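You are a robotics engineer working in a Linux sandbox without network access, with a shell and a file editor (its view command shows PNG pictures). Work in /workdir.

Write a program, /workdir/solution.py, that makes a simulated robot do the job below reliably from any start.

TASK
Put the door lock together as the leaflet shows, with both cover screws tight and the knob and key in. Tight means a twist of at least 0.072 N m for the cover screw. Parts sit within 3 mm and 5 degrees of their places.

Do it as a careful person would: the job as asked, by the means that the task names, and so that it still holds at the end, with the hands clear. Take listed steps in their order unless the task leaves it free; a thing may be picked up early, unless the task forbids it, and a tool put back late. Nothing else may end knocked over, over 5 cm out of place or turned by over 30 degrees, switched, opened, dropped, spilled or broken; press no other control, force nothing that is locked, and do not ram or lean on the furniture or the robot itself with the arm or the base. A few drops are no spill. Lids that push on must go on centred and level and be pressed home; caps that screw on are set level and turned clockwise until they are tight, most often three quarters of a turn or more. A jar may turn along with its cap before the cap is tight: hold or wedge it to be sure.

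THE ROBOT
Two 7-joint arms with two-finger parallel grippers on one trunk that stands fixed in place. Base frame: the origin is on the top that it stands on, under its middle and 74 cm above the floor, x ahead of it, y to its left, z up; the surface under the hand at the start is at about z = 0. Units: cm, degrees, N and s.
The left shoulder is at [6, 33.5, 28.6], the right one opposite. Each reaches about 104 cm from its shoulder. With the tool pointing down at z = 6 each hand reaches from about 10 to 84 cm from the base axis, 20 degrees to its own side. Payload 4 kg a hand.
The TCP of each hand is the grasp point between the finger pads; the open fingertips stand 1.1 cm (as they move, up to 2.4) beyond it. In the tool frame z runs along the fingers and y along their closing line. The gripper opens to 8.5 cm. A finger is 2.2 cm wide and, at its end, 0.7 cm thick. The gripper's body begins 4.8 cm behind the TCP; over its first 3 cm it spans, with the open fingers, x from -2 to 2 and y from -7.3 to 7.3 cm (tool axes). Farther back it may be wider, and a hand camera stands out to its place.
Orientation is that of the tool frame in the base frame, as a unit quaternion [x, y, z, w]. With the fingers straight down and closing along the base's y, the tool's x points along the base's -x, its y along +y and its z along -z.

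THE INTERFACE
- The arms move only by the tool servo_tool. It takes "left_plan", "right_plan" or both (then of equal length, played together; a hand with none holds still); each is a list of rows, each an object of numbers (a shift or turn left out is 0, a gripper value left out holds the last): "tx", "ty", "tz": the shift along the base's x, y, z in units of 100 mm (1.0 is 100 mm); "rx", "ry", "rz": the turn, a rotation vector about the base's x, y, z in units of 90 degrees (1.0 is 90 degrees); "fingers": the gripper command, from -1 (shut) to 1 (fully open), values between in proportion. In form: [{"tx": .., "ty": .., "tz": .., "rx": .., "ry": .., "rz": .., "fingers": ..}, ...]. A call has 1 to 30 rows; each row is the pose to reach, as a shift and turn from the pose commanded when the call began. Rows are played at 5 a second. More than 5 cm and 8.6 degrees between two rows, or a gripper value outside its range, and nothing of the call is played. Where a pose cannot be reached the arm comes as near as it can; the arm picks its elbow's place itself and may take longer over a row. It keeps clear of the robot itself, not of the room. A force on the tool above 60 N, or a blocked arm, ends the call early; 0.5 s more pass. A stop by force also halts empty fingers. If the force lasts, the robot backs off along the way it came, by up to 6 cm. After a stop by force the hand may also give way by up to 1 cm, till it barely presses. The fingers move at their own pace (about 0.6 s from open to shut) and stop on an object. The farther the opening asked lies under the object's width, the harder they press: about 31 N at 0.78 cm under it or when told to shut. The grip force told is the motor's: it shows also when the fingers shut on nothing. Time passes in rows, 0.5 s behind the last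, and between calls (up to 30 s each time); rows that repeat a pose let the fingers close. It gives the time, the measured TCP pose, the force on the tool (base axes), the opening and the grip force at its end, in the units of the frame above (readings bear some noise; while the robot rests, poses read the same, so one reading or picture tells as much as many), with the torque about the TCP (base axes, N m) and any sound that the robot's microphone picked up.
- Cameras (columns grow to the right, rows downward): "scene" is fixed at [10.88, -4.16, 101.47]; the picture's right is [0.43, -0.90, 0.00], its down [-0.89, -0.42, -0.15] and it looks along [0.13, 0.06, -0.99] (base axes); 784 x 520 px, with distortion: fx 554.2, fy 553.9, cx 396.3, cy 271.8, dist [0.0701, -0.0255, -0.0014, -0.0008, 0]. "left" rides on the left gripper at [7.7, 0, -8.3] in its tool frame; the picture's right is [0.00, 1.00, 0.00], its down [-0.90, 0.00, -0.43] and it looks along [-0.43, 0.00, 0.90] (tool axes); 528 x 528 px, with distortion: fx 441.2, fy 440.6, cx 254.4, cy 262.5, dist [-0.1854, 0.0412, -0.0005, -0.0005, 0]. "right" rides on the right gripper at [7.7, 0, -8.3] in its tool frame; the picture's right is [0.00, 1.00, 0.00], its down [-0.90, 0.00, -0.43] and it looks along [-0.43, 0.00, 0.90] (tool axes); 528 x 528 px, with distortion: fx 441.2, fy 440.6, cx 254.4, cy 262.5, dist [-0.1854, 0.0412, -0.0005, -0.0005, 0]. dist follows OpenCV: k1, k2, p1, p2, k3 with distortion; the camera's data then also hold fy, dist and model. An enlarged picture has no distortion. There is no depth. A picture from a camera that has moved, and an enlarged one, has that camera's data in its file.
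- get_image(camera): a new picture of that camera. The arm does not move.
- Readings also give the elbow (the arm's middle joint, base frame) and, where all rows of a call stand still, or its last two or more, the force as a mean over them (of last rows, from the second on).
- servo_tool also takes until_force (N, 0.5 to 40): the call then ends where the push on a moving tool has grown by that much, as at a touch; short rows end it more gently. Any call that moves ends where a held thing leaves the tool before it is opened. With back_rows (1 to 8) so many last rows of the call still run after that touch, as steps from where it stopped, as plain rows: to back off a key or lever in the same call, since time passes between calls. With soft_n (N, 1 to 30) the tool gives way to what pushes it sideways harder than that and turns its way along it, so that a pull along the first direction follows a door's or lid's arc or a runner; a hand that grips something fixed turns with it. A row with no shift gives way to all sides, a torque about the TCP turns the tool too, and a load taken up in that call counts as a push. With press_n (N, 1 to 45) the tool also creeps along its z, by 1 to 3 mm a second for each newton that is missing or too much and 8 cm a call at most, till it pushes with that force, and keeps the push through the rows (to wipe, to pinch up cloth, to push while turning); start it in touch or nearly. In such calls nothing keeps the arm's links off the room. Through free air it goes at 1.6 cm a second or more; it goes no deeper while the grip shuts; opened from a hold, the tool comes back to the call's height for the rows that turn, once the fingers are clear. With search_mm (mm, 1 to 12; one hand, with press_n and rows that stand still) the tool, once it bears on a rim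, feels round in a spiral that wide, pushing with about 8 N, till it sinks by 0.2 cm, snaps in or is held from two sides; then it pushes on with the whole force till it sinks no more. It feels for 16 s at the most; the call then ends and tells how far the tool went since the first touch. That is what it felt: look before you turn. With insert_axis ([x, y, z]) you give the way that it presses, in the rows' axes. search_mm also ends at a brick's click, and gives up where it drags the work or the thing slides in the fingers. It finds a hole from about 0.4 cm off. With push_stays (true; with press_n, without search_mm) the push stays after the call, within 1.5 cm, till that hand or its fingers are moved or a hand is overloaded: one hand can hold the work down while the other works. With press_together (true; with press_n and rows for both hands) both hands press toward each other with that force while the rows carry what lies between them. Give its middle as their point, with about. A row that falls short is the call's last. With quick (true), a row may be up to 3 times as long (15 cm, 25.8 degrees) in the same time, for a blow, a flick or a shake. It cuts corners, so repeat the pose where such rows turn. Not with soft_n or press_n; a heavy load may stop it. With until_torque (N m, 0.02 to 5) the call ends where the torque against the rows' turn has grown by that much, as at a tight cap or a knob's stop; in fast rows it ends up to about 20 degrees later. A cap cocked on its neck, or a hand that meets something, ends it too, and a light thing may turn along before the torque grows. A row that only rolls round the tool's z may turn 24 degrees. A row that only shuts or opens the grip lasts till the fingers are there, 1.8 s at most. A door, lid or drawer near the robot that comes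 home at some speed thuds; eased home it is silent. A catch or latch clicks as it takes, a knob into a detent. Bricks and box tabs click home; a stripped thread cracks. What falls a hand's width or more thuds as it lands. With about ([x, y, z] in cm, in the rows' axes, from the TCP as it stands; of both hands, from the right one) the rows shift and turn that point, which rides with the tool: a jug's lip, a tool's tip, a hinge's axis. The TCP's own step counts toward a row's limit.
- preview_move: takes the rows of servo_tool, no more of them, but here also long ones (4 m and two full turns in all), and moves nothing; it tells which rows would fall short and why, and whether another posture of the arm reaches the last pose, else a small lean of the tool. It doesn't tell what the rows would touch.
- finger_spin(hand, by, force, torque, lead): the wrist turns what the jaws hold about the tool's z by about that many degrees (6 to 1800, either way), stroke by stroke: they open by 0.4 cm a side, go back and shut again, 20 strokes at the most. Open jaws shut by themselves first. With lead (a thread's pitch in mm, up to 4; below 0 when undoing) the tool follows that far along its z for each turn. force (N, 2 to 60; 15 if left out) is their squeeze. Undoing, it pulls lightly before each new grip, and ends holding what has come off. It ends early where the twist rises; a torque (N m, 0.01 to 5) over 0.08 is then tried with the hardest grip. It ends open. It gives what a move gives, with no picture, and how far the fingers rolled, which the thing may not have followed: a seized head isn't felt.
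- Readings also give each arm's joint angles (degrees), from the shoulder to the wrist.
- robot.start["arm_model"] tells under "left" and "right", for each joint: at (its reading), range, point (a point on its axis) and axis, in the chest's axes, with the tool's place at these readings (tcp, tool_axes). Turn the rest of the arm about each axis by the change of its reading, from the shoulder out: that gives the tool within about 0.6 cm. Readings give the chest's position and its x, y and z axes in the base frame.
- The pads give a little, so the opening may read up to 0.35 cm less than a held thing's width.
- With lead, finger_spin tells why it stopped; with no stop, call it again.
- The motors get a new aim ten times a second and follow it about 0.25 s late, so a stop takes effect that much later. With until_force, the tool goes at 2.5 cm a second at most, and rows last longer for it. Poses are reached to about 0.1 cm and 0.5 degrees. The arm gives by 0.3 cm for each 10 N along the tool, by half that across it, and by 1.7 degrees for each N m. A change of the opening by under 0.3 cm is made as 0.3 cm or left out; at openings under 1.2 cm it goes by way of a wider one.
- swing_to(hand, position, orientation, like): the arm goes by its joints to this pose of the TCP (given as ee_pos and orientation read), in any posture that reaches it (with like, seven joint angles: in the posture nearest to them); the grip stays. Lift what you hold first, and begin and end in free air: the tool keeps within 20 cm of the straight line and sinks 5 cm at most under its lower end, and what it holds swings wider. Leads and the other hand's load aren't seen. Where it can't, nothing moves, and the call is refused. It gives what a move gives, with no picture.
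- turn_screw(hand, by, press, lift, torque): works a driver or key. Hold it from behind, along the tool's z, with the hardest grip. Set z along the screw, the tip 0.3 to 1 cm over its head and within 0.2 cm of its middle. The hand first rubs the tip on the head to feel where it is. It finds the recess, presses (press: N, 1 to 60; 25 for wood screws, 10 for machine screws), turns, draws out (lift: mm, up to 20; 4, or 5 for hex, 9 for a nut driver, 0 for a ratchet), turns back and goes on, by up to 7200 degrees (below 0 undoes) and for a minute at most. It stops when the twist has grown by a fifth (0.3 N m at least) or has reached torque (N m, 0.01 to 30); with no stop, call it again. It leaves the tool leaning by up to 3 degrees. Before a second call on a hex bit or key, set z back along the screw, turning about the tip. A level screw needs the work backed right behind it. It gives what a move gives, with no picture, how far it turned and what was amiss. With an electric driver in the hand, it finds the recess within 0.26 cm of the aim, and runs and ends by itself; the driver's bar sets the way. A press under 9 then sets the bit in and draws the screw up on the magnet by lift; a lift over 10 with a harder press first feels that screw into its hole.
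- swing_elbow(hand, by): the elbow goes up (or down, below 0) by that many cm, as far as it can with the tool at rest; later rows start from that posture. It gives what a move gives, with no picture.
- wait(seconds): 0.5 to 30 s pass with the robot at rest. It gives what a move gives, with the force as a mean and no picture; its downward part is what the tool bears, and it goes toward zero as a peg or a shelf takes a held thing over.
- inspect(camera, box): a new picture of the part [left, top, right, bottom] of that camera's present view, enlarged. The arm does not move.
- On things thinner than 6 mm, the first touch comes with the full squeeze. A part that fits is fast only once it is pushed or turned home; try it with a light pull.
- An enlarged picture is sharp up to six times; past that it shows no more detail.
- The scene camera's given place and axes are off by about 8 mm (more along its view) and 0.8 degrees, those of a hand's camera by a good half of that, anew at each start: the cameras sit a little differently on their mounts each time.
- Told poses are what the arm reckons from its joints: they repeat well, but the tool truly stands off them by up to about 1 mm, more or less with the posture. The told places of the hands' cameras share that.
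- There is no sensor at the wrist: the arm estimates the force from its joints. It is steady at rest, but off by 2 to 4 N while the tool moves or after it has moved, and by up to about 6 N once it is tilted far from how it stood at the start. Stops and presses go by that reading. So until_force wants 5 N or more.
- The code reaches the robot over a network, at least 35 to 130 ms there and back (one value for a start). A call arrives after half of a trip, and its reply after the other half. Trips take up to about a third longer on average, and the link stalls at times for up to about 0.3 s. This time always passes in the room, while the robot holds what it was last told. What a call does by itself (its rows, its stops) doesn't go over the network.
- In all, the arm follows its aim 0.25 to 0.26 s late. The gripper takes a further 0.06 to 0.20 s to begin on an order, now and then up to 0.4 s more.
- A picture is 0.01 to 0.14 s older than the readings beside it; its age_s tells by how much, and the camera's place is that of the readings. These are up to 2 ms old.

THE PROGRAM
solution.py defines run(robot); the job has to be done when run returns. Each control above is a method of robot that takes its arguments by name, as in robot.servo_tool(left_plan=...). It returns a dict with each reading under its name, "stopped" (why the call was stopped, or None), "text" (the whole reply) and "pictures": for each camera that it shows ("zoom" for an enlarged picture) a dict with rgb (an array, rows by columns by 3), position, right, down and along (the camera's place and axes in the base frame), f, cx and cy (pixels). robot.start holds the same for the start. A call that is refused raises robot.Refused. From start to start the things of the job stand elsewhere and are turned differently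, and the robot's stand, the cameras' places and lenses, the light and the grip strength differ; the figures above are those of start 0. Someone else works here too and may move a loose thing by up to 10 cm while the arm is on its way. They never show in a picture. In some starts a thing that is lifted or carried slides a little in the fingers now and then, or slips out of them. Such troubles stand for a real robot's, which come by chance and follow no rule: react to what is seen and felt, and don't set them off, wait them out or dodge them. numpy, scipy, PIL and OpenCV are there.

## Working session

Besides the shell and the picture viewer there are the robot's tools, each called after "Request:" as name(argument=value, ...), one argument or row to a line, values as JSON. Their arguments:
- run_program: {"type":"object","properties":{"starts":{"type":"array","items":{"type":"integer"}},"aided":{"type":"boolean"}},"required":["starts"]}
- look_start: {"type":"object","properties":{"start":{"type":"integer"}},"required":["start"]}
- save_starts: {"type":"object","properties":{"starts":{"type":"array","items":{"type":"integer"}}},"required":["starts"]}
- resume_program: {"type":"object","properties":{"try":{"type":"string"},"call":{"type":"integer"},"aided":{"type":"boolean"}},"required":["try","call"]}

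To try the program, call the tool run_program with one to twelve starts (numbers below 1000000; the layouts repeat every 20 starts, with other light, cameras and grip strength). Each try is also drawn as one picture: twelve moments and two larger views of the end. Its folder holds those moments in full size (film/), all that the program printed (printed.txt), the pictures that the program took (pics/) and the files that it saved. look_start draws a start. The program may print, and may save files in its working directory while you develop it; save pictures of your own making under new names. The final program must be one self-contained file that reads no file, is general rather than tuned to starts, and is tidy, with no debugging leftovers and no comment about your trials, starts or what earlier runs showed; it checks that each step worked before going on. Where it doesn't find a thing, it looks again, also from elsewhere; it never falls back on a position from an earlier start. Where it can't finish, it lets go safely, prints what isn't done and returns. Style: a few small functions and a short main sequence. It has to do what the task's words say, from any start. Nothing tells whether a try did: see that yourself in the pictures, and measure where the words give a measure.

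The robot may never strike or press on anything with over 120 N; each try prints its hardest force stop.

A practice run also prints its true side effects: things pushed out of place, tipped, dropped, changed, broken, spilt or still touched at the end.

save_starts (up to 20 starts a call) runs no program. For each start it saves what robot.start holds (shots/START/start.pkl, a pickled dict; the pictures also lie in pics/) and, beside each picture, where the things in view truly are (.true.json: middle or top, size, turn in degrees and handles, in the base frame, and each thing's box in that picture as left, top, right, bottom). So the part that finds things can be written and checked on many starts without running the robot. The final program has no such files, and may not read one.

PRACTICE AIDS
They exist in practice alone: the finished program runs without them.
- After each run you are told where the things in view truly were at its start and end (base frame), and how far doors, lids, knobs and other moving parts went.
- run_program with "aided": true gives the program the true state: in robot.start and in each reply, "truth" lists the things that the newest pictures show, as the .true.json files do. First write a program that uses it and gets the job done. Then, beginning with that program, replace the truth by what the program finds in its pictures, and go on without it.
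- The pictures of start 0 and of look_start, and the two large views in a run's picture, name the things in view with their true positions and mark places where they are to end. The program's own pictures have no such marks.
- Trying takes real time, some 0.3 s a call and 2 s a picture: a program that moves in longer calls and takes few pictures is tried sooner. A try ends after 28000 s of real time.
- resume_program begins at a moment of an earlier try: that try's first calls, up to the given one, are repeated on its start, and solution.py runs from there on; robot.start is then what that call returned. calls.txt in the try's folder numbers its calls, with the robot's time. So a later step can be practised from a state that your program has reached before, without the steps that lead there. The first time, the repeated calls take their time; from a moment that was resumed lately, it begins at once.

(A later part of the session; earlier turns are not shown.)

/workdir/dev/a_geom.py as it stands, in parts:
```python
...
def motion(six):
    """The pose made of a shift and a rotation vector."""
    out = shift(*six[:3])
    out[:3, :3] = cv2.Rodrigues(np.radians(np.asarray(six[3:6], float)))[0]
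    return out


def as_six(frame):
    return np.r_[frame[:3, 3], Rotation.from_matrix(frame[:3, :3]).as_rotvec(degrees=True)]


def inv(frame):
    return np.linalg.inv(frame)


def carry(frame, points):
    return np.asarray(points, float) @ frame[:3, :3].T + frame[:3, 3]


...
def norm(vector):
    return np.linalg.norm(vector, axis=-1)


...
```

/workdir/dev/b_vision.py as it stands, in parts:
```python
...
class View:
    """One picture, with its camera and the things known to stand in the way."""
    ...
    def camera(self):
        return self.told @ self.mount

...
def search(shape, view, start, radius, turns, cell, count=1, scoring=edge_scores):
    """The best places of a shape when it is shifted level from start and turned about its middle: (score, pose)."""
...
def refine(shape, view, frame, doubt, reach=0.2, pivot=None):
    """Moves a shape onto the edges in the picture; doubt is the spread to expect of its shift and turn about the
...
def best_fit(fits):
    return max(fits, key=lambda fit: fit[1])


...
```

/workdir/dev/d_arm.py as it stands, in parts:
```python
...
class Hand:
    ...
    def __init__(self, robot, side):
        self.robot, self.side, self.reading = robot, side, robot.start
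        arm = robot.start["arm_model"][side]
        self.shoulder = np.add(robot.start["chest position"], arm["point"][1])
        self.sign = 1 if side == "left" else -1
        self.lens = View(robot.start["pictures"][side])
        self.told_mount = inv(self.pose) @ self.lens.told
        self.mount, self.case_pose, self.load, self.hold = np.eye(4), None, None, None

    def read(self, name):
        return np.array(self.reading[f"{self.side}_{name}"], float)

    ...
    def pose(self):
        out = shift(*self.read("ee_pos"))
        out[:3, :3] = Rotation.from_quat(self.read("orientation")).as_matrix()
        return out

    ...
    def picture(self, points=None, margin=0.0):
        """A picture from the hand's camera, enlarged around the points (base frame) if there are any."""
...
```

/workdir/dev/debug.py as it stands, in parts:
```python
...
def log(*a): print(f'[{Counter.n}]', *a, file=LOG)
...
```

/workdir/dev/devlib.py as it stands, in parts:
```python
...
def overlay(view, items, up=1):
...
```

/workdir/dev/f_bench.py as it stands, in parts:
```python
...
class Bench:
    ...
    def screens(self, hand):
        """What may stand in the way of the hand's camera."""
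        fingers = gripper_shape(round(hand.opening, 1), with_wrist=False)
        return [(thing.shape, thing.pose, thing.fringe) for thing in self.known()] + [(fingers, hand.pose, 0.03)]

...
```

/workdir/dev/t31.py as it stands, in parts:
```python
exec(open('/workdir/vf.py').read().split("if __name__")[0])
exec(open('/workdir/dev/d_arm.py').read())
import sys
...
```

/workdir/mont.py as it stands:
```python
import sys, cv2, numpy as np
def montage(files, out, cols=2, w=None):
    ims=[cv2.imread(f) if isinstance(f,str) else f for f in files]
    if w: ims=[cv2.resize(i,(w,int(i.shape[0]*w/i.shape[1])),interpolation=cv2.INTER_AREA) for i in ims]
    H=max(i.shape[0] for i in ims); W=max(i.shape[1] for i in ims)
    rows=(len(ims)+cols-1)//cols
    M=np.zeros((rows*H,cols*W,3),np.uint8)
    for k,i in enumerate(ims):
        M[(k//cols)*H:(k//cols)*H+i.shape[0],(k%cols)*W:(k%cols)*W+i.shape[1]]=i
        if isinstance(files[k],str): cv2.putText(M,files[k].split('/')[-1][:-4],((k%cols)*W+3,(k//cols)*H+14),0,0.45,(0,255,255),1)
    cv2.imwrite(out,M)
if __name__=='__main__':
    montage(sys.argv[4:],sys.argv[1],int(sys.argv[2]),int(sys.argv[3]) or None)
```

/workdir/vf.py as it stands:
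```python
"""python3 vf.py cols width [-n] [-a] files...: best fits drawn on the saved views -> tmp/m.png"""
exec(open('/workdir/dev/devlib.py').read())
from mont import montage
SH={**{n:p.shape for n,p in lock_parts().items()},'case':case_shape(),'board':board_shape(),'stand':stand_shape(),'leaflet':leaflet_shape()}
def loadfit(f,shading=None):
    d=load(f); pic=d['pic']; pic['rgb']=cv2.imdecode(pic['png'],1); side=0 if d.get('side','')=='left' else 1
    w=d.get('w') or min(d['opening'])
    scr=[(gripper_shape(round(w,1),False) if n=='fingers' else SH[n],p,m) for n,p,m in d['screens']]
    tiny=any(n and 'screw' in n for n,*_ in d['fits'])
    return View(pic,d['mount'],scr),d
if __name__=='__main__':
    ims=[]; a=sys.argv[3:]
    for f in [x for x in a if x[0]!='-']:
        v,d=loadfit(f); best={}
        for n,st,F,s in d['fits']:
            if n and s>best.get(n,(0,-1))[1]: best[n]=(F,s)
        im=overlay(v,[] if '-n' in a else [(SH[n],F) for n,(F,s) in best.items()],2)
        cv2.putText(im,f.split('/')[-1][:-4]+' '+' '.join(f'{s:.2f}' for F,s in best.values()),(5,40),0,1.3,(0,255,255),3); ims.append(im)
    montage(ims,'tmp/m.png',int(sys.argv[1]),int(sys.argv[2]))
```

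```bash
cd /workdir && awk '/===== lever1/,/===== lever2/' runs/035_start11/log.txt | grep -v "STOP\| reg " | awk '!(/examine/ && /NO$/ && n++%4)' | cut -c1-170
```

```text
[159] ===== lever1 t 258.3
[159] PLAN lever 2 -1.80 31.05 0.80 | -0.0 -0.0 0.0 -> [-2.4  0. ] right hold 0 [270.1  10.    3.8   1.3]
[167] examine lever 2 r 0.97 (3: 0.97) 0.97 -1.80 31.03 0.93 | 0.0 0.0 -0.1 0.97
[169] examine lever 2 r 0.95 (3: 0.95) 0.95 -1.81 31.05 0.92 | 0.0 0.0 -0.0 0.95
[171] creep 1.33 True left [-0.02 -0.04 -0.04] F [1.3 1.5 0.8]
[172] shut 2.2 37.9
[172] pick True w [2.68, 2.2]
[173] DROPPED lever 2 -2.41 -0.01 4.54 | -0.1 0.1 0.5 w 0.0 None
[184] examine lever 2 l 0.62 (3: 0.77) 0.76 -2.49 0.12 1.11 | 0.0 -0.0 -0.2 0.76
[185] examine lever 2 l 0.34 (66: 0.67) 0.44 -2.14 8.24 2.08 | -0.0 -0.0 173.5 NO
[189] examine lever 2 l 0.37 (66: 0.40) 0.39 -0.05 4.62 2.30 | 0.0 -0.0 -0.1 NO
[194] examine lever 2 l 0.93 (3: 0.98) 0.98 -2.46 0.14 1.05 | 0.0 -0.0 -0.1 0.98
[197] examine lever 2 l 0.32 (66: 0.71) 0.53 4.31 30.88 -0.24 | 1.5 -6.1 10.1 0.68
[198] examine lever 2 l 0.46 (66: 0.58) 0.46 -2.38 5.01 2.08 | 0.0 -0.0 -0.1 NO
[199] PLAN lever 2 4.31 30.88 -0.24 | 1.5 -6.1 10.1 -> [-7.2 12.8] right hold 2 [190.2   0.    6.7   3.7]
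[202]   REFUSED swing_to it found no way there; nothing moved
[206] pick False w [2.68, 6.68]
[216] examine lever 2 l 0.99 (3: 1.00) 1.00 -7.99 31.05 0.91 | 0.0 0.0 -0.0 1.00
[217] examine lever 2 l 0.99 (3: 1.00) 1.00 -7.98 31.06 0.93 | 0.0 0.0 -0.0 1.00
[218] examine lever 2 l 0.29 (66: 0.48) 0.40 4.29 23.06 1.03 | 0.0 -0.0 -77.2 NO
[219] examine lever 2 l 0.33 (18: 0.78) 0.26 4.70 31.29 -0.36 | 0.7 12.0 -0.0 0.78
[219] PLAN lever 2 4.70 31.29 -0.36 | 0.7 12.0 -0.0 -> NONE
[224] examine lever 2 l 0.97 (3: 0.97) 0.97 -8.00 31.03 0.88 | -0.0 0.0 -0.0 0.97
[225] examine lever 2 l 0.96 (3: 0.97) 0.97 -8.00 31.03 0.89 | -0.0 0.0 -0.0 0.97
[228] examine lever 2 l 0.32 (36: 0.50) 0.38 4.39 30.96 0.80 | 0.0 -0.0 6.3 NO
[234] examine lever 2 l 0.94 (3: 1.00) 1.00 -8.02 31.02 0.89 | 0.0 0.0 -0.1 1.00
[235] examine lever 2 l 0.93 (3: 1.00) 1.00 -8.02 31.02 0.89 | 0.0 0.0 -0.1 1.00
[237] examine lever 2 l 0.33 (66: 0.72) 0.42 4.22 30.84 0.80 | 0.0 -0.0 6.3 NO
[239] examine lever 2 l 0.38 (33: 0.80) 0.45 -2.00 30.73 -0.35 | 0.3 -3.6 0.3 0.80
[239] PLAN lever 2 -2.00 30.73 -0.35 | 0.3 -3.6 0.3 -> NONE
[244] examine lever 2 l 1.00 (3: 1.00) 1.00 -8.00 31.04 0.98 | 0.0 0.0 0.0 1.00
[245] examine lever 2 l 0.99 (3: 1.00) 0.99 -8.00 31.04 0.97 | 0.0 0.0 0.0 0.99
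[247] examine lever 2 l 0.26 (36: 0.38) 0.29 4.17 23.13 1.03 | 0.0 -0.0 -77.2 NO
[256] examine lever 2 r 0.97 (3: 0.97) 0.97 -2.45 -0.04 1.10 | 0.0 0.0 -0.1 0.97
[257] examine lever 2 r 0.26 (51: 0.96) 0.95 -2.45 -0.04 1.09 | 0.0 0.0 -0.1 0.95
[259] examine lever 2 r 0.23 (36: 0.51) 0.00 -4.62 6.67 1.27 | -0.0 0.0 -173.6 NO
[261] examine lever 2 r 0.26 (66: 0.64) 0.37 -2.70 1.13 0.11 | -2.3 0.9 -3.7 0.64
[262] PLAN lever 2 -2.70 1.13 0.11 | -2.3 0.9 -3.7 -> NONE
[266] examine lever 2 r 0.50 (3: 0.77) 0.56 -2.39 -0.07 2.07 | -3.0 2.2 -0.2 0.77
[266] PLAN lever 2 -2.39 -0.07 2.07 | -3.0 2.2 -0.2 -> [-2.4  0. ] left hold 1 [89.8  0.   3.1  1.6]
[272] examine lever 2 l 0.51 (18: 0.93) 0.92 -2.46 0.07 0.86 | -0.0 -0.0 -0.2 0.92
[274] examine lever 2 l 0.94 (3: 0.95) 0.94 -2.44 0.08 0.85 | -0.0 -0.0 -0.2 0.94
[276] creep 1.67 False left [ 0.09 -0.02  1.09] F [ 0.8 -0.6 -2.8]
[277] creep 1.09 False left [-0.02 -0.02  1.08] F [ 0.3  0.  -3.1]
[279] pick False w [3.08, 6.68]
[279] PLAN lever 2 -2.44 0.08 0.85 | -0.0 -0.0 -0.2 -> [-2.4  0. ] right hold 0 [269.9   0.    2.8   2.1]
[287] examine lever 2 r 0.94 (3: 0.94) 0.93 -2.45 0.10 0.91 | 0.0 0.0 -0.3 0.94
[289] examine lever 2 r 0.90 (3: 0.90) 0.90 -2.43 0.11 0.88 | 0.0 0.0 -0.4 0.90
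[291] creep 1.33 False left [0.12 0.03 0.69] F [ 1.  -0.4  0.2]
[292] creep 0.69 False left [ 0.07 -0.04  0.73] F [ 1.5 -0.4  0.6]
[294] pick False w [3.08, 2.8]
[294] PLAN lever 2 -2.43 0.11 0.88 | 0.0 0.0 -0.4 -> [-2.4  0. ] right hold 0 [ 89.6 -10.    2.8   2.7]
[299] examine lever 2 r 0.95 (3: 0.95) 0.95 -2.45 0.06 0.84 | -0.0 0.0 -0.3 0.95
[301] examine lever 2 r 0.95 (3: 0.95) 0.95 -2.43 0.04 0.87 | -0.0 0.0 -0.3 0.95
[303] creep 1.41 False left [ 0.04 -0.02  0.63] F [2.9 0.9 0.8]
[304] creep 0.63 False left [ 0.   -0.02  0.5 ] F [2.8 0.1 1.3]
[306] pick False w [3.08, 2.8]
[306] PLAN lever 2 -2.43 0.04 0.87 | -0.0 0.0 -0.3 -> [-2.4  0. ] left hold 1 [269.7   0.    2.8   3. ]
[314] examine lever 2 l 0.94 (3: 0.94) 0.94 -2.39 0.13 0.87 | 0.0 -0.0 -2.8 0.94
[316] examine lever 2 l 0.93 (3: 0.93) 0.93 -2.39 0.12 0.88 | 0.0 -0.0 -2.7 0.93
[318] creep 1.38 False left [ 0.08 -0.02  0.71] F [ 0.5 -0.7 -1.9]
[319] creep 0.71 False left [ 0.02 -0.03  0.64] F [ 0.9  1.5 -0.3]
[321] pick False w [2.8, 2.8]
[321] PLAN lever 2 -2.39 0.12 0.88 | 0.0 -0.0 -2.7 -> [-2.4  0. ] right hold 0 [267.3 -30.    2.8   3.3]
[329] examine lever 2 r 0.94 (3: 0.94) 0.94 -2.37 0.15 0.89 | 0.1 0.0 -2.7 0.94
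[331] examine lever 2 r 0.96 (3: 0.96) 0.96 -2.38 0.16 0.88 | 0.0 0.0 -2.7 0.96
[333] creep 1.41 False left [0.11 0.04 0.5 ] F [ 1.3 -2.4  1.6]
[334] creep 0.50 False left [0.   0.05 0.44] F [ 1.4 -2.1  2.3]
[336] pick False w [2.8, 2.8]
[336] PLAN lever 2 -2.38 0.16 0.88 | 0.0 0.0 -2.7 -> [-7.2 12.8] right hold 2 [177.3   0.    6.    3.7]
[341] examine lever 2 r 0.87 (3: 0.87) 0.87 -2.40 0.06 0.83 | 0.0 0.0 -2.8 0.87
[343] examine lever 2 r 0.90 (3: 0.93) 0.90 -2.39 0.08 0.87 | 0.0 0.1 -2.7 0.90
[345] creep 1.22 True left [-0.04 -0.03  0.01] F [ 0.3 -0.9  0.2]
[346] shut 5.08 37.8
[346] pick True w [2.8, 5.08]
[348] creep 1.41 True left [-0.04  0.1   0.18] F [ 0.7 -0.1  4.1]
[350] PLAN lever 2 -7.21 12.93 0.13 | -0.1 -0.2 -45.4 -> [-2.4  0. ] right hold 1 [224.7   0.    3.8   1.4]
[355] examine lever 2 r 0.96 (3: 0.96) 0.96 -7.22 13.03 0.09 | 0.0 0.0 -45.3 0.96
[357] examine lever 2 r 0.93 (3: 0.93) 0.93 -7.23 13.04 0.10 | 0.0 0.0 -45.3 0.93
[359] creep 1.27 True left [-0.01 -0.02  0.06] F [ 0.5 -0.4  1. ]
[360] shut 2.2 38.1
[360] pick True w [2.8, 2.2]
[363] measure 0.86 0.86 hand 0.08 -0.02 -0.02 | 0.0 0.3 -0.1  off 0.01 -0.14 3.22 | -0.2 0.5 0.0 w 2.20
[366] measure 0.85 0.86 hand 0.00 -0.03 0.02 | -0.1 -0.1 -0.0  off 0.05 0.02 1.99 | 0.2 -0.5 -0.0 w 2.20
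[368] creep 1.68 True left [-0.01  0.02  0.05] F [ 0.6  0.6 -0.3]
[370] measure 0.82 0.82 hand -0.02 0.02 -0.01 | 0.2 0.1 -0.0  off -0.05 0.05 0.26 | 0.2 0.3 -0.1 w 2.20
[374] examine lever 2 r 0.90 (3: 0.90) 0.90 -2.43 0.02 0.88 | 0.0 0.0 -0.2 0.90
[374] ===== lever2 t 731.5
```

```bash
cd /workdir && grep -H "DROPPED\|Dropped" runs/0*/log.txt | cut -c6-150; python3 - <<'E'
import cv2,glob
from mont import montage
fs=sorted(glob.glob('runs/035_start11/pics/*'))
fs=[f for f in fs if f.endswith('.png') and 174<=int(f.split('/')[-1][:3])<=200]
print([f.split('/')[-1] for f in fs])
E
ls runs/035_start11/fits | grep -E "^(18[0-9]|19[0-9]|27[0-9])"
```

```text
023_start6/log.txt:[335] DROPPED screw 1 13.74 -17.02 1.92 | -27.7 78.1 32.1 w 0.0 None
024_start6/log.txt:[429] DROPPED screw 1 -0.81 3.46 2.29 | 6.2 3.6 -85.3 w 0.0 None
030_start7/log.txt:[77] DROPPED dead bolt -13.42 14.63 4.00 | -0.0 -0.2 -174.3 w 0.0 None
030_start7/log.txt:[97] DROPPED dead bolt 1.63 2.64 4.36 | 0.3 0.1 52.0 w 0.0 None
033_start2/log.txt:[117] DROPPED lever 1 -2.44 0.05 4.51 | 0.1 0.0 -0.1 w 0.0 thud
033_start7/log.txt:[149] DROPPED lever 3 -3.38 19.14 3.46 | 0.3 0.1 0.3 w 0.0 None
033_start7/log.txt:[167] DROPPED lever 3 -1.94 2.90 3.94 | 0.4 0.1 0.5 w 0.0 None
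035_start11/log.txt:[173] DROPPED lever 2 -2.41 -0.01 4.54 | -0.1 0.1 0.5 w 0.0 None
['174_left.png', '175_zoom.png', '177_left.png', '178_zoom.png', '182_left.png', '183_zoom.png', '186_left.png', '187_zoom.png', '196_zoom.png', '198_zoom.png']
184_ex0.pkl
185_ex0.pkl
186_ex0.pkl
187_ex0.pkl
188_ex0.pkl
189_ex0.pkl
193_ex0.pkl
194_ex0.pkl
195_ex0.pkl
196_ex0.pkl
197_ex0.pkl
198_ex0.pkl
199_ex0.pkl
272_ex0.pkl
274_ex0.pkl
```

```bash
cd /workdir && grep -h -B2 "DROPPED" runs/03*/log.txt | cut -c1-190; python3 vf.py 3 530 -n runs/035_start11/fits/{184_ex0,194_ex0,274_ex0}.pkl
```

```text
[76] pick True w [8.53, 2.61]
[77]   STOP servo_tool stopped in row 4 (right hand): the held thing left the tool; the commanded pose is now the
[77] DROPPED dead bolt -13.42 14.63 4.00 | -0.0 -0.2 -174.3 w 0.0 None
--
[96] pick True w [8.53, 2.61]
[97]   STOP servo_tool stopped in row 22 (right hand): the held thing left the tool; the commanded pose is now th
[97] DROPPED dead bolt 1.63 2.64 4.36 | 0.3 0.1 52.0 w 0.0 None
--
[116] pick True w [2.21, 3.04]
[117]   STOP servo_tool stopped in row 20 (left hand): the held thing left the tool; the commanded pose is now the
[117] DROPPED lever 1 -2.44 0.05 4.51 | 0.1 0.0 -0.1 w 0.0 thud
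--
[148] pick True w [2.67, 2.2]
[149]   STOP servo_tool stopped in row 7 (right hand): the held thing left the tool; the commanded pose is now the
[149] DROPPED lever 3 -3.38 19.14 3.46 | 0.3 0.1 0.3 w 0.0 None
--
[166] pick True w [2.67, 2.2]
[167]   STOP servo_tool stopped in row 10 (right hand): the held thing left the tool; the commanded pose is now th
[167] DROPPED lever 3 -1.94 2.90 3.94 | 0.4 0.1 0.5 w 0.0 None
--
[172] pick True w [2.68, 2.2]
[173]   STOP servo_tool stopped in row 16 (right hand): the held thing left the tool; the commanded pose is now th
[173] DROPPED lever 2 -2.41 -0.01 4.54 | -0.1 0.1 0.5 w 0.0 None
```

View /workdir/tmp/m.png

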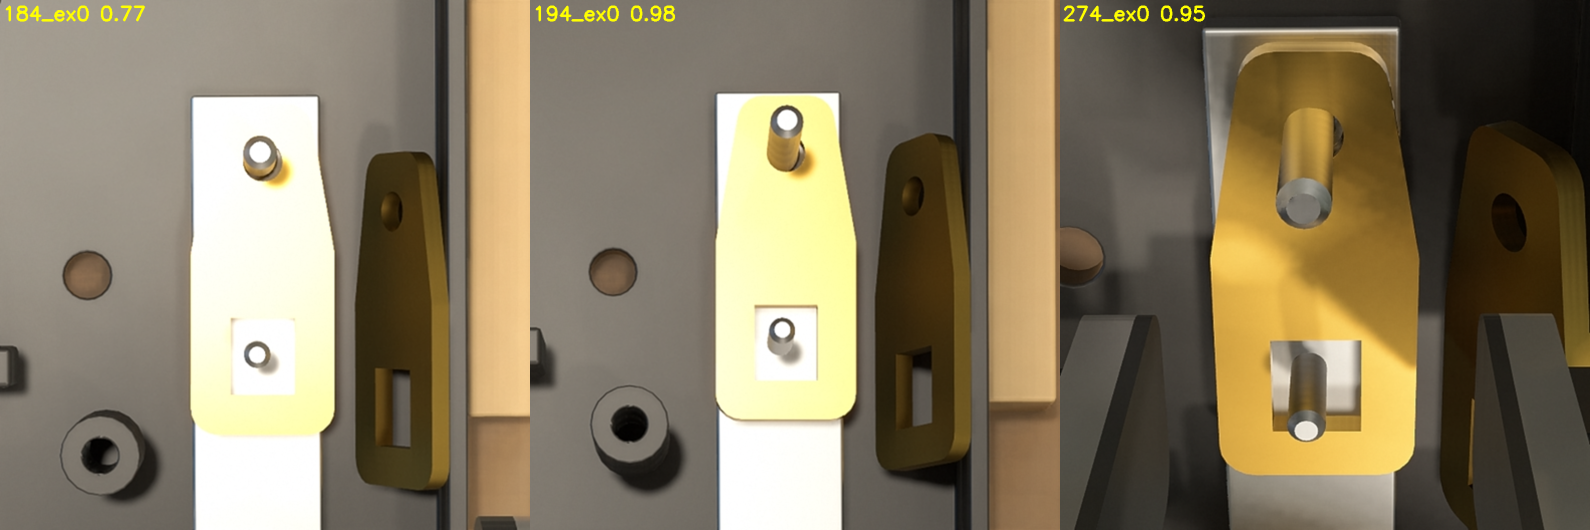

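```bash
cd /workdir && cp -r dev tmp/dev_bak4 && cat > dev/t33.py <<'E'
exec(open('/workdir/vf.py').read().split("if __name__")[0])
exec(open('/workdir/dev/d_arm.py').read())
import sys,glob,time
ACROSS=(0.3,0.3,0.03,0.7,0.7,5)
ims=[]
for r in sorted(glob.glob('runs/035_*'))+sorted(glob.glob('runs/033_*')):
    L=open(r+'/log.txt').read().split('\n'); prior=None; k=0
    for l in L:
        if 'PLAN' in l: screw='screw' in l
        if 'pick True' in l: prior=None; k=0
        if ' measure ' in l and screw:
            k+=1
            if k>3: continue
            f=f"{r}/fits/{int(l[1:l.index(']')]):03d}_me0.pkl"; v,d=loadfit(f)
            tool=[p for n_,p,m in d['screens'] if n_=='fingers'][0]; v.screens.pop()
            if prior is None: prior=inv(tool)@d['fits'][0][1]
            F0=tool@prior; sh=SH['screw 1']
            pivot=v.camera.copy(); pivot[:3,3]=carry(F0,(0,0,1.96))
            t=time.time()
            fits=[refine(sh,v,pivot@motion(s)@inv(pivot)@F0,ACROSS,0.12,pivot) for s in itertools.product((-0.2,0,0.2),(-0.25,0,0.25),[0],[0],[0],(-5,0,5))]
            F,s=best_fit(fits); other=max([x[1] for x in fits if norm((x[0]-F)[:3,3])>.12]+[0])
            print(f[5:-8],'%.2f other %.2f'%(s,other),'n',sum(norm((x[0]-F)[:3,3])<.04 for x in fits),(inv(pivot)@F-inv(pivot)@F0)[:3,3].round(2),as_six(inv(pivot)@F@inv(F0)@pivot)[3:].round(1),'old',l.split('hand')[0].split('measure')[1],round(time.time()-t,1))
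            if k==1:
                im=overlay(v,[(sh,F)],2); ims.append(im[:,264:792])
montage(ims,'tmp/m.png',9,180)
E
python3 dev/t33.py
```

```text
035_start10/fits/336 0.78 other 0.59 n 3 [ 0.15 -0.01 -0.  ] [-0.1 -0.   4.7] old  0.56 (20: 0.82) 0.31  0.9
035_start10/fits/339 0.79 other 0.60 n 4 [ 0.14  0.01 -0.  ] [-0.1 -0.   2.9] old  0.79 0.82  0.8
035_start10/fits/342 0.80 other 0.61 n 2 [ 0.11 -0.   -0.  ] [-0.3 -0.   3.4] old  0.76 0.77  0.7
035_start10/fits/398 0.00 other 0.00 n 1 [-0.35 -0.24  0.  ] [ 0.  0. -5.] old  0.50 0.84  0.0
035_start10/fits/401 0.22 other 0.21 n 1 [-0.34  0.03  0.  ] [-0.   0.1  2.5] old  0.84 0.84  0.1
035_start10/fits/405 0.31 other 0.28 n 1 [-0.38  0.32 -0.  ] [ 0.   0.1 -0.7] old  0.86 0.86  0.1
035_start11/fits/511 0.72 other 0.59 n 1 [ 0.24  0.24 -0.02] [0.2 0.1 2.5] old  0.38 (20: 0.56) 0.32  0.7
035_start11/fits/514 0.71 other 0.58 n 1 [ 0.32 -0.19  0.02] [-0.3 -0.   5.8] old  0.43 (20: 0.54) 0.53  0.8
035_start11/fits/517 0.66 other 0.61 n 1 [ 0.19  0.23 -0.01] [0.2 0.  0.5] old  0.51 (20: 0.61) 0.58  0.7
035_start12/fits/296 0.81 other 0.56 n 1 [0.11 0.04 0.  ] [-0.1  0.   5.4] old  0.69 (20: 0.87) 0.53  0.7
035_start12/fits/299 0.81 other 0.48 n 2 [0.06 0.02 0.02] [-0.8  0.   4.3] old  0.83 0.83  0.7
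035_start12/fits/302 0.82 other 0.54 n 4 [ 0.1   0.04 -0.  ] [-0.2  0.   4.2] old  0.90 0.89  0.7
035_start12/fits/371 0.00 other 0.00 n 1 [-0.35 -0.24 -0.  ] [ 0.  0. -5.] old  0.42 (20: 0.53) 0.40  0.0
035_start12/fits/374 0.00 other 0.00 n 1 [-0.35 -0.24 -0.  ] [-0. -0. -5.] old  0.43 (20: 0.92) 0.31  0.0
035_start12/fits/378 0.00 other 0.00 n 1 [-0.35 -0.24  0.  ] [ 0. -0. -5.] old  0.87 0.91  0.0
035_start5/fits/286 0.73 other 0.58 n 2 [-0.07  0.21  0.01] [-0.4 -0.  -0.6] old  0.24 (20: 0.77) 0.45  0.7
035_start5/fits/289 0.71 other 0.56 n 3 [-0.13  0.22  0.01] [ 0.2  0.  -1.1] old  0.67 (20: 0.78) 0.41  0.6
035_start5/fits/292 0.75 other 0.54 n 3 [-0.07  0.25  0.  ] [ 0.2  0.  -0.8] old  0.68 (20: 0.77) 0.40  0.7
035_start6/fits/307 0.74 other 0.74 n 2 [-0.11 -0.02  0.02] [-0.4  0.  -1.8] old  0.56 0.79  0.7
035_start6/fits/310 0.77 other 0.58 n 2 [-0.09  0.03  0.02] [-0.5  0.  -1.1] old  0.79 0.80  0.7
035_start6/fits/320 0.77 other 0.63 n 2 [-0.05 -0.01  0.02] [-0.7  0.  -0.4] old  0.79 0.78  0.7
035_start6/fits/383 0.00 other 0.00 n 1 [-0.36 -0.24 -0.  ] [-0.  0. -5.] old  0.77 0.76  0.0
035_start6/fits/386 0.33 other 0.00 n 1 [-0.33 -0.06  0.  ] [-0.   0.1  0.9] old  0.85 0.85  0.1
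035_start6/fits/390 0.00 other 0.00 n 1 [-0.36 -0.24  0.  ] [ 0. -0. -5.] old  0.75 0.80  0.1
035_start7/fits/320 0.77 other 0.65 n 2 [ 0.25 -0.03 -0.02] [0.2 0.1 3.7] old  0.39 (20: 0.55) 0.45  0.8
035_start7/fits/323 0.79 other 0.53 n 2 [ 0.29 -0.05 -0.03] [0.4 0.  3.9] old  0.40 (20: 0.47) 0.32  0.7
035_start7/fits/326 0.75 other 0.61 n 2 [ 0.25 -0.02 -0.01] [0.1 0.  2.8] old  0.41 (20: 0.61) 0.47  0.8
035_start7/fits/436 0.00 other 0.00 n 1 [-0.36 -0.24 -0.  ] [-0.  0. -5.] old  0.45 (20: 0.63) 0.33  0.1
035_start7/fits/439 0.16 other 0.00 n 1 [ 0.35 -0.19  0.  ] [-0.  -0.   4.4] old  0.52 (20: 0.59) 0.46  0.1
035_start7/fits/445 0.00 other 0.00 n 1 [-0.36 -0.24 -0.  ] [-0.  0. -5.] old  0.55 (20: 0.66) 0.55  0.1
035_start8/fits/270 0.79 other 0.56 n 2 [-0.01  0.05 -0.02] [0.2 0.  0.9] old  0.85 0.86  0.7
035_start8/fits/273 0.80 other 0.58 n 4 [ 0.01  0.02 -0.02] [0.3 0.  1.1] old  0.86 0.86  0.8
035_start8/fits/283 0.80 other 0.64 n 1 [-0.01  0.06 -0.  ] [0.1 0.  0.5] old  0.89 0.89  0.8
035_start8/fits/355 0.00 other 0.00 n 1 [-0.35 -0.24  0.  ] [ 0. -0. -5.] old  0.52 (20: 0.92) 0.38  0.0
035_start8/fits/358 0.50 other 0.45 n 1 [ 0.3  -0.01  0.  ] [-0.  -0.   1.9] old  0.92 0.92  0.1
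035_start8/fits/361 0.38 other 0.37 n 1 [0.25 0.13 0.  ] [-0.  -0.1 -5.4] old  0.90 0.90  0.2
033_start4/fits/327 0.90 other 0.63 n 3 [-0.04  0.08  0.01] [-0.4  0.1  0.8] old  0.80 0.94  0.7
033_start4/fits/330 0.90 other 0.62 n 3 [-0.03  0.02  0.02] [-0.7  0.   1.2] old  0.87 0.91  0.9
033_start4/fits/350 0.67 other 0.60 n 1 [-0.14  0.05  0.01] [-0.3  0.  -2.4] old  0.78 0.77  0.8
033_start6/fits/286 0.63 other 0.52 n 2 [-0.04  0.28 -0.01] [ 0.3 -0.  -0.8] old  0.42 0.73  0.8
033_start6/fits/289 0.60 other 0.52 n 2 [-0.02  0.27 -0.02] [ 0.5 -0.  -0.3] old  0.84 0.82  0.8
033_start6/fits/309 0.56 other 0.55 n 3 [-0.06 -0.26 -0.  ] [ 0.  -0.   0.2] old  0.82 0.83  0.8
033_start6/fits/471 0.00 other 0.00 n 1 [-0.34 -0.24  0.  ] [-0.  0. -5.] old  0.79 0.80  0.1
033_start6/fits/474 0.45 other 0.35 n 1 [0.39 0.01 0.  ] [-0.  -0.   3.2] old  0.82 0.85  0.1
033_start6/fits/494 0.37 other 0.35 n 1 [ 0.4   0.01 -0.  ] [ 0.  -0.   3.9] old  0.83 0.84  0.1
033_start7/fits/377 0.75 other 0.55 n 3 [ 0.1  -0.05  0.03] [-0.6  0.   2. ] old  0.80 0.79  0.8
033_start7/fits/380 0.66 other 0.58 n 2 [0.2  0.24 0.  ] [-0.1  0.   0.8] old  0.50 (20: 0.74) 0.41  0.8
033_start7/fits/400 0.81 other 0.63 n 2 [ 0.17 -0.06  0.02] [-0.3  0.   1.2] old  0.79 0.80  0.8
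033_start8/fits/251 0.82 other 0.56 n 3 [-0.09  0.03  0.02] [-0.6  0.1 -1.2] old  0.84 0.85  0.9
033_start8/fits/254 0.84 other 0.61 n 3 [-0.09 -0.02  0.02] [-0.7  0.1 -1.1] old  0.83 0.85  0.8
033_start8/fits/258 0.83 other 0.64 n 3 [-0.07  0.03  0.02] [-0.8  0.  -1. ] old  0.88 0.88  0.8
033_start8/fits/318 0.00 other 0.00 n 1 [-0.35 -0.24 -0.  ] [ 0.  0. -5.] old  0.71 0.72  0.1
033_start8/fits/321 0.23 other 0.00 n 1 [-0.33 -0.38  0.  ] [-0.   0.1 -0.3] old  0.86 0.87  0.1
033_start8/fits/325 0.00 other 0.00 n 1 [-0.35 -0.24  0.  ] [ 0. -0. -5.] old  0.88 0.87  0.0
033_start9/fits/273 0.90 other 0.62 n 2 [ 0.04 -0.17  0.02] [-0.7  0.   2.9] old  0.53 (20: 0.87) 0.47  0.8
033_start9/fits/276 0.90 other 0.68 n 2 [ 0.02 -0.18  0.02] [-0.7  0.   3. ] old  0.82 0.79  0.9
033_start9/fits/279 0.85 other 0.58 n 4 [ 0.01 -0.2   0.02] [-0.9  0.   2.7] old  0.78 0.78  0.8
033_start9/fits/322 0.00 other 0.00 n 1 [-0.35 -0.24 -0.  ] [ 0. -0. -5.] old  0.84 0.83  0.0
033_start9/fits/325 0.25 other 0.00 n 1 [-0.3  -0.26  0.  ] [-0.   0.1  1.6] old  0.84 0.86  0.1
033_start9/fits/345 0.00 other 0.00 n 1 [-0.35 -0.24  0.  ] [-0. -0. -5.] old  0.83 0.83  0.1
```

```bash
cd /workdir && cat > dev/t33.py <<'E'
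exec(open('/workdir/vf.py').read().split("if __name__")[0])
exec(open('/workdir/dev/d_arm.py').read())
import sys,glob,time
ACROSS=(0.1,0.1,0.02,0.3,0.3,3)
def face_on(shape,v,F0,radius,turns):
    T=pose(roll=180)@inv(v.camera)
    w=View({**v.picture,'right':T[:3,:3]@v.picture['right'],'down':T[:3,:3]@v.picture['down'],'along':T[:3,:3]@v.picture['along'],'position':carry(T,v.picture['position'])},v.mount)
    c=[search(shape,w,T@F0,radius,[t],0.025)[0] for t in turns]
    fits=[refine(shape,w,f,ACROSS,0.05) for s,f in c]
    return [(inv(T)@f,s,cs) for (f,s),(cs,_) in zip(fits,c)]
ims=[]
for r in sorted(glob.glob('runs/035_*'))+sorted(glob.glob('runs/033_*')):
    L=open(r+'/log.txt').read().split('\n'); prior=None; k=0
    for l in L:
        if 'PLAN' in l: screw='screw' in l
        if 'pick True' in l: prior=None; k=0
        if ' measure ' in l and screw:
            k+=1
            if k>2: continue
            f=f"{r}/fits/{int(l[1:l.index(']')]):03d}_me0.pkl"; v,d=loadfit(f)
            tool=[p for n_,p,m in d['screens'] if n_=='fingers'][0]; v.screens=[]
            if prior is None: prior=inv(tool)@d['fits'][0][1]
            F0=tool@prior; sh=SH['screw 1']
            pivot=v.camera.copy(); pivot[:3,3]=carry(F0,(0,0,1.96))
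            t=time.time()
            fits=face_on(sh,v,F0,0.5,range(-9,10,3))
            F,s,cs=max(fits,key=lambda x:x[2]); F2,s2,_=max(fits,key=lambda x:x[1]); other=max([x[2] for x in fits if norm((x[0]-F)[:3,3])>.12]+[0])
            print(f[5:-8],'%.2f/%.2f other %.2f'%(s,cs,other),'diff %.2f'%norm((F-F2)[:3,3]),(inv(pivot)@F-inv(pivot)@F0)[:3,3].round(2),as_six(inv(pivot)@F@inv(F0)@pivot)[3:].round(1),round(time.time()-t,1))
            if k==1:
                im=overlay(v,[(sh,F)],2); ims.append(im[:,264:792])
montage(ims,'tmp/m.png',10,180)
E
python3 dev/t33.py
```

```text
035_start10/fits/336 0.77/0.32 other 0.14 diff 0.03 [ 0.18 -0.01 -0.  ] [-0.  -0.   5.1] 0.2
035_start10/fits/339 0.81/0.33 other 0.26 diff 0.00 [ 0.15  0.01 -0.  ] [-0.  -0.   3.1] 0.2
035_start10/fits/398 0.85/0.38 other 0.20 diff 0.00 [ 0.11 -0.12  0.  ] [ 0.1 -0.   2.7] 0.2
035_start10/fits/401 0.80/0.37 other 0.22 diff 0.06 [ 0.13 -0.06 -0.  ] [ 0.1 -0.   2. ] 0.2
035_start11/fits/511 0.82/0.32 other 0.31 diff 0.00 [ 0.32 -0.12  0.  ] [-0.1 -0.   6. ] 0.2
035_start11/fits/514 0.76/0.31 other 0.26 diff 0.01 [ 0.31 -0.18 -0.  ] [-0.  -0.   5.6] 0.2
035_start12/fits/296 0.81/0.32 other 0.21 diff 0.00 [0.09 0.04 0.  ] [-0.1 -0.   4.8] 0.2
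035_start12/fits/299 0.83/0.34 other 0.18 diff 0.00 [0.09 0.01 0.01] [-0.1 -0.   5.2] 0.2
035_start12/fits/371 0.83/0.33 other 0.21 diff 0.00 [0.31 0.06 0.  ] [-0.1 -0.   5.5] 0.2
035_start12/fits/374 0.80/0.35 other 0.20 diff 0.04 [0.2  0.03 0.  ] [-0.1  0.   4.6] 0.2
035_start5/fits/286 0.70/0.33 other 0.23 diff 0.01 [-0.07  0.2   0.01] [ 0.  -0.  -0.3] 0.2
035_start5/fits/289 0.73/0.34 other 0.21 diff 0.00 [-0.13  0.22  0.01] [ 0.   0.  -0.1] 0.2
035_start6/fits/307 0.80/0.30 other 0.29 diff 0.00 [-0.09 -0.02  0.01] [-0.2 -0.  -0.8] 0.2
035_start6/fits/310 0.78/0.28 other 0.23 diff 0.00 [-0.08  0.02  0.  ] [-0.2 -0.  -0.9] 0.2
035_start6/fits/383 0.78/0.36 other 0.00 diff 0.00 [0.07 0.05 0.01] [-0.2 -0.   3.1] 0.2
035_start6/fits/386 0.80/0.36 other 0.21 diff 0.00 [0.09 0.03 0.01] [-0.2 -0.   2.9] 0.2
035_start7/fits/320 0.76/0.31 other 0.23 diff 0.01 [ 0.24 -0.03 -0.01] [0.  0.  3.6] 0.2
035_start7/fits/323 0.78/0.31 other 0.18 diff 0.04 [ 0.25 -0.05 -0.01] [ 0.1 -0.   2.6] 0.2
035_start7/fits/436 0.77/0.38 other 0.20 diff 0.00 [ 0.06  0.02 -0.01] [ 0.1 -0.  -3.1] 0.2
035_start7/fits/439 0.77/0.36 other 0.21 diff 0.02 [ 0.03  0.02 -0.01] [ 0.1 -0.  -3.3] 0.2
035_start8/fits/270 0.77/0.31 other 0.21 diff 0.03 [-0.04  0.06 -0.01] [0.1 0.  0.5] 0.2
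035_start8/fits/273 0.82/0.32 other 0.23 diff 0.00 [ 0.    0.03 -0.01] [0.1 0.  1.1] 0.2
035_start8/fits/355 0.83/0.39 other 0.20 diff 0.00 [-0.21  0.09  0.01] [-0.2  0.  -6.9] 0.2
035_start8/fits/358 0.85/0.39 other 0.19 diff 0.00 [-0.24  0.04  0.01] [-0.2  0.  -6.8] 0.2
033_start4/fits/327 0.90/0.40 other 0.24 diff 0.00 [-0.04  0.08  0.01] [-0.3  0.   0.9] 0.2
033_start4/fits/330 0.90/0.36 other 0.24 diff 0.00 [-0.04  0.01  0.01] [-0.3  0.   0.8] 0.2
033_start6/fits/286 0.82/0.31 other 0.21 diff 0.02 [ 0.  -0.1 -0. ] [-0.  -0.   2.6] 0.3
033_start6/fits/289 0.86/0.34 other 0.23 diff 0.00 [ 0.01 -0.11  0.  ] [-0.2 -0.   2.4] 0.2
033_start6/fits/471 0.86/0.31 other 0.24 diff 0.00 [-0.11 -0.01  0.01] [-0.1 -0.  -0.8] 0.2
033_start6/fits/474 0.87/0.33 other 0.28 diff 0.02 [-0.13 -0.02  0.01] [-0.2  0.  -1.8] 0.2
033_start7/fits/377 0.77/0.30 other 0.23 diff 0.00 [ 0.09 -0.07  0.  ] [-0.1  0.   1.2] 0.2
033_start7/fits/380 0.69/0.31 other 0.25 diff 0.02 [ 0.17 -0.08 -0.  ] [ 0.  -0.  -0.3] 0.2
033_start8/fits/251 0.82/0.36 other 0.27 diff 0.03 [-0.09  0.02  0.01] [-0.3 -0.  -1.1] 0.2
033_start8/fits/254 0.83/0.31 other 0.27 diff 0.00 [-0.09 -0.03  0.01] [-0.3 -0.  -1. ] 0.2
033_start8/fits/318 0.82/0.34 other 0.27 diff 0.00 [ 0.04  0.02 -0.  ] [-0.1 -0.  -1.3] 0.2
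033_start8/fits/321 0.80/0.35 other 0.23 diff 0.03 [-0.07  0.03 -0.  ] [-0.   0.  -2.1] 0.2
033_start9/fits/273 0.89/0.31 other 0.23 diff 0.01 [ 0.05 -0.17  0.  ] [-0.2 -0.   3.3] 0.2
033_start9/fits/276 0.86/0.33 other 0.22 diff 0.00 [-0.01 -0.19  0.  ] [-0.1 -0.   2.3] 0.2
033_start9/fits/322 0.82/0.34 other 0.20 diff 0.01 [ 0.04 -0.   -0.01] [0.2 0.  0.4] 0.2
033_start9/fits/325 0.87/0.36 other 0.23 diff 0.00 [ 0.02 -0.05 -0.01] [ 0.2 -0.  -0.3] 0.2
```

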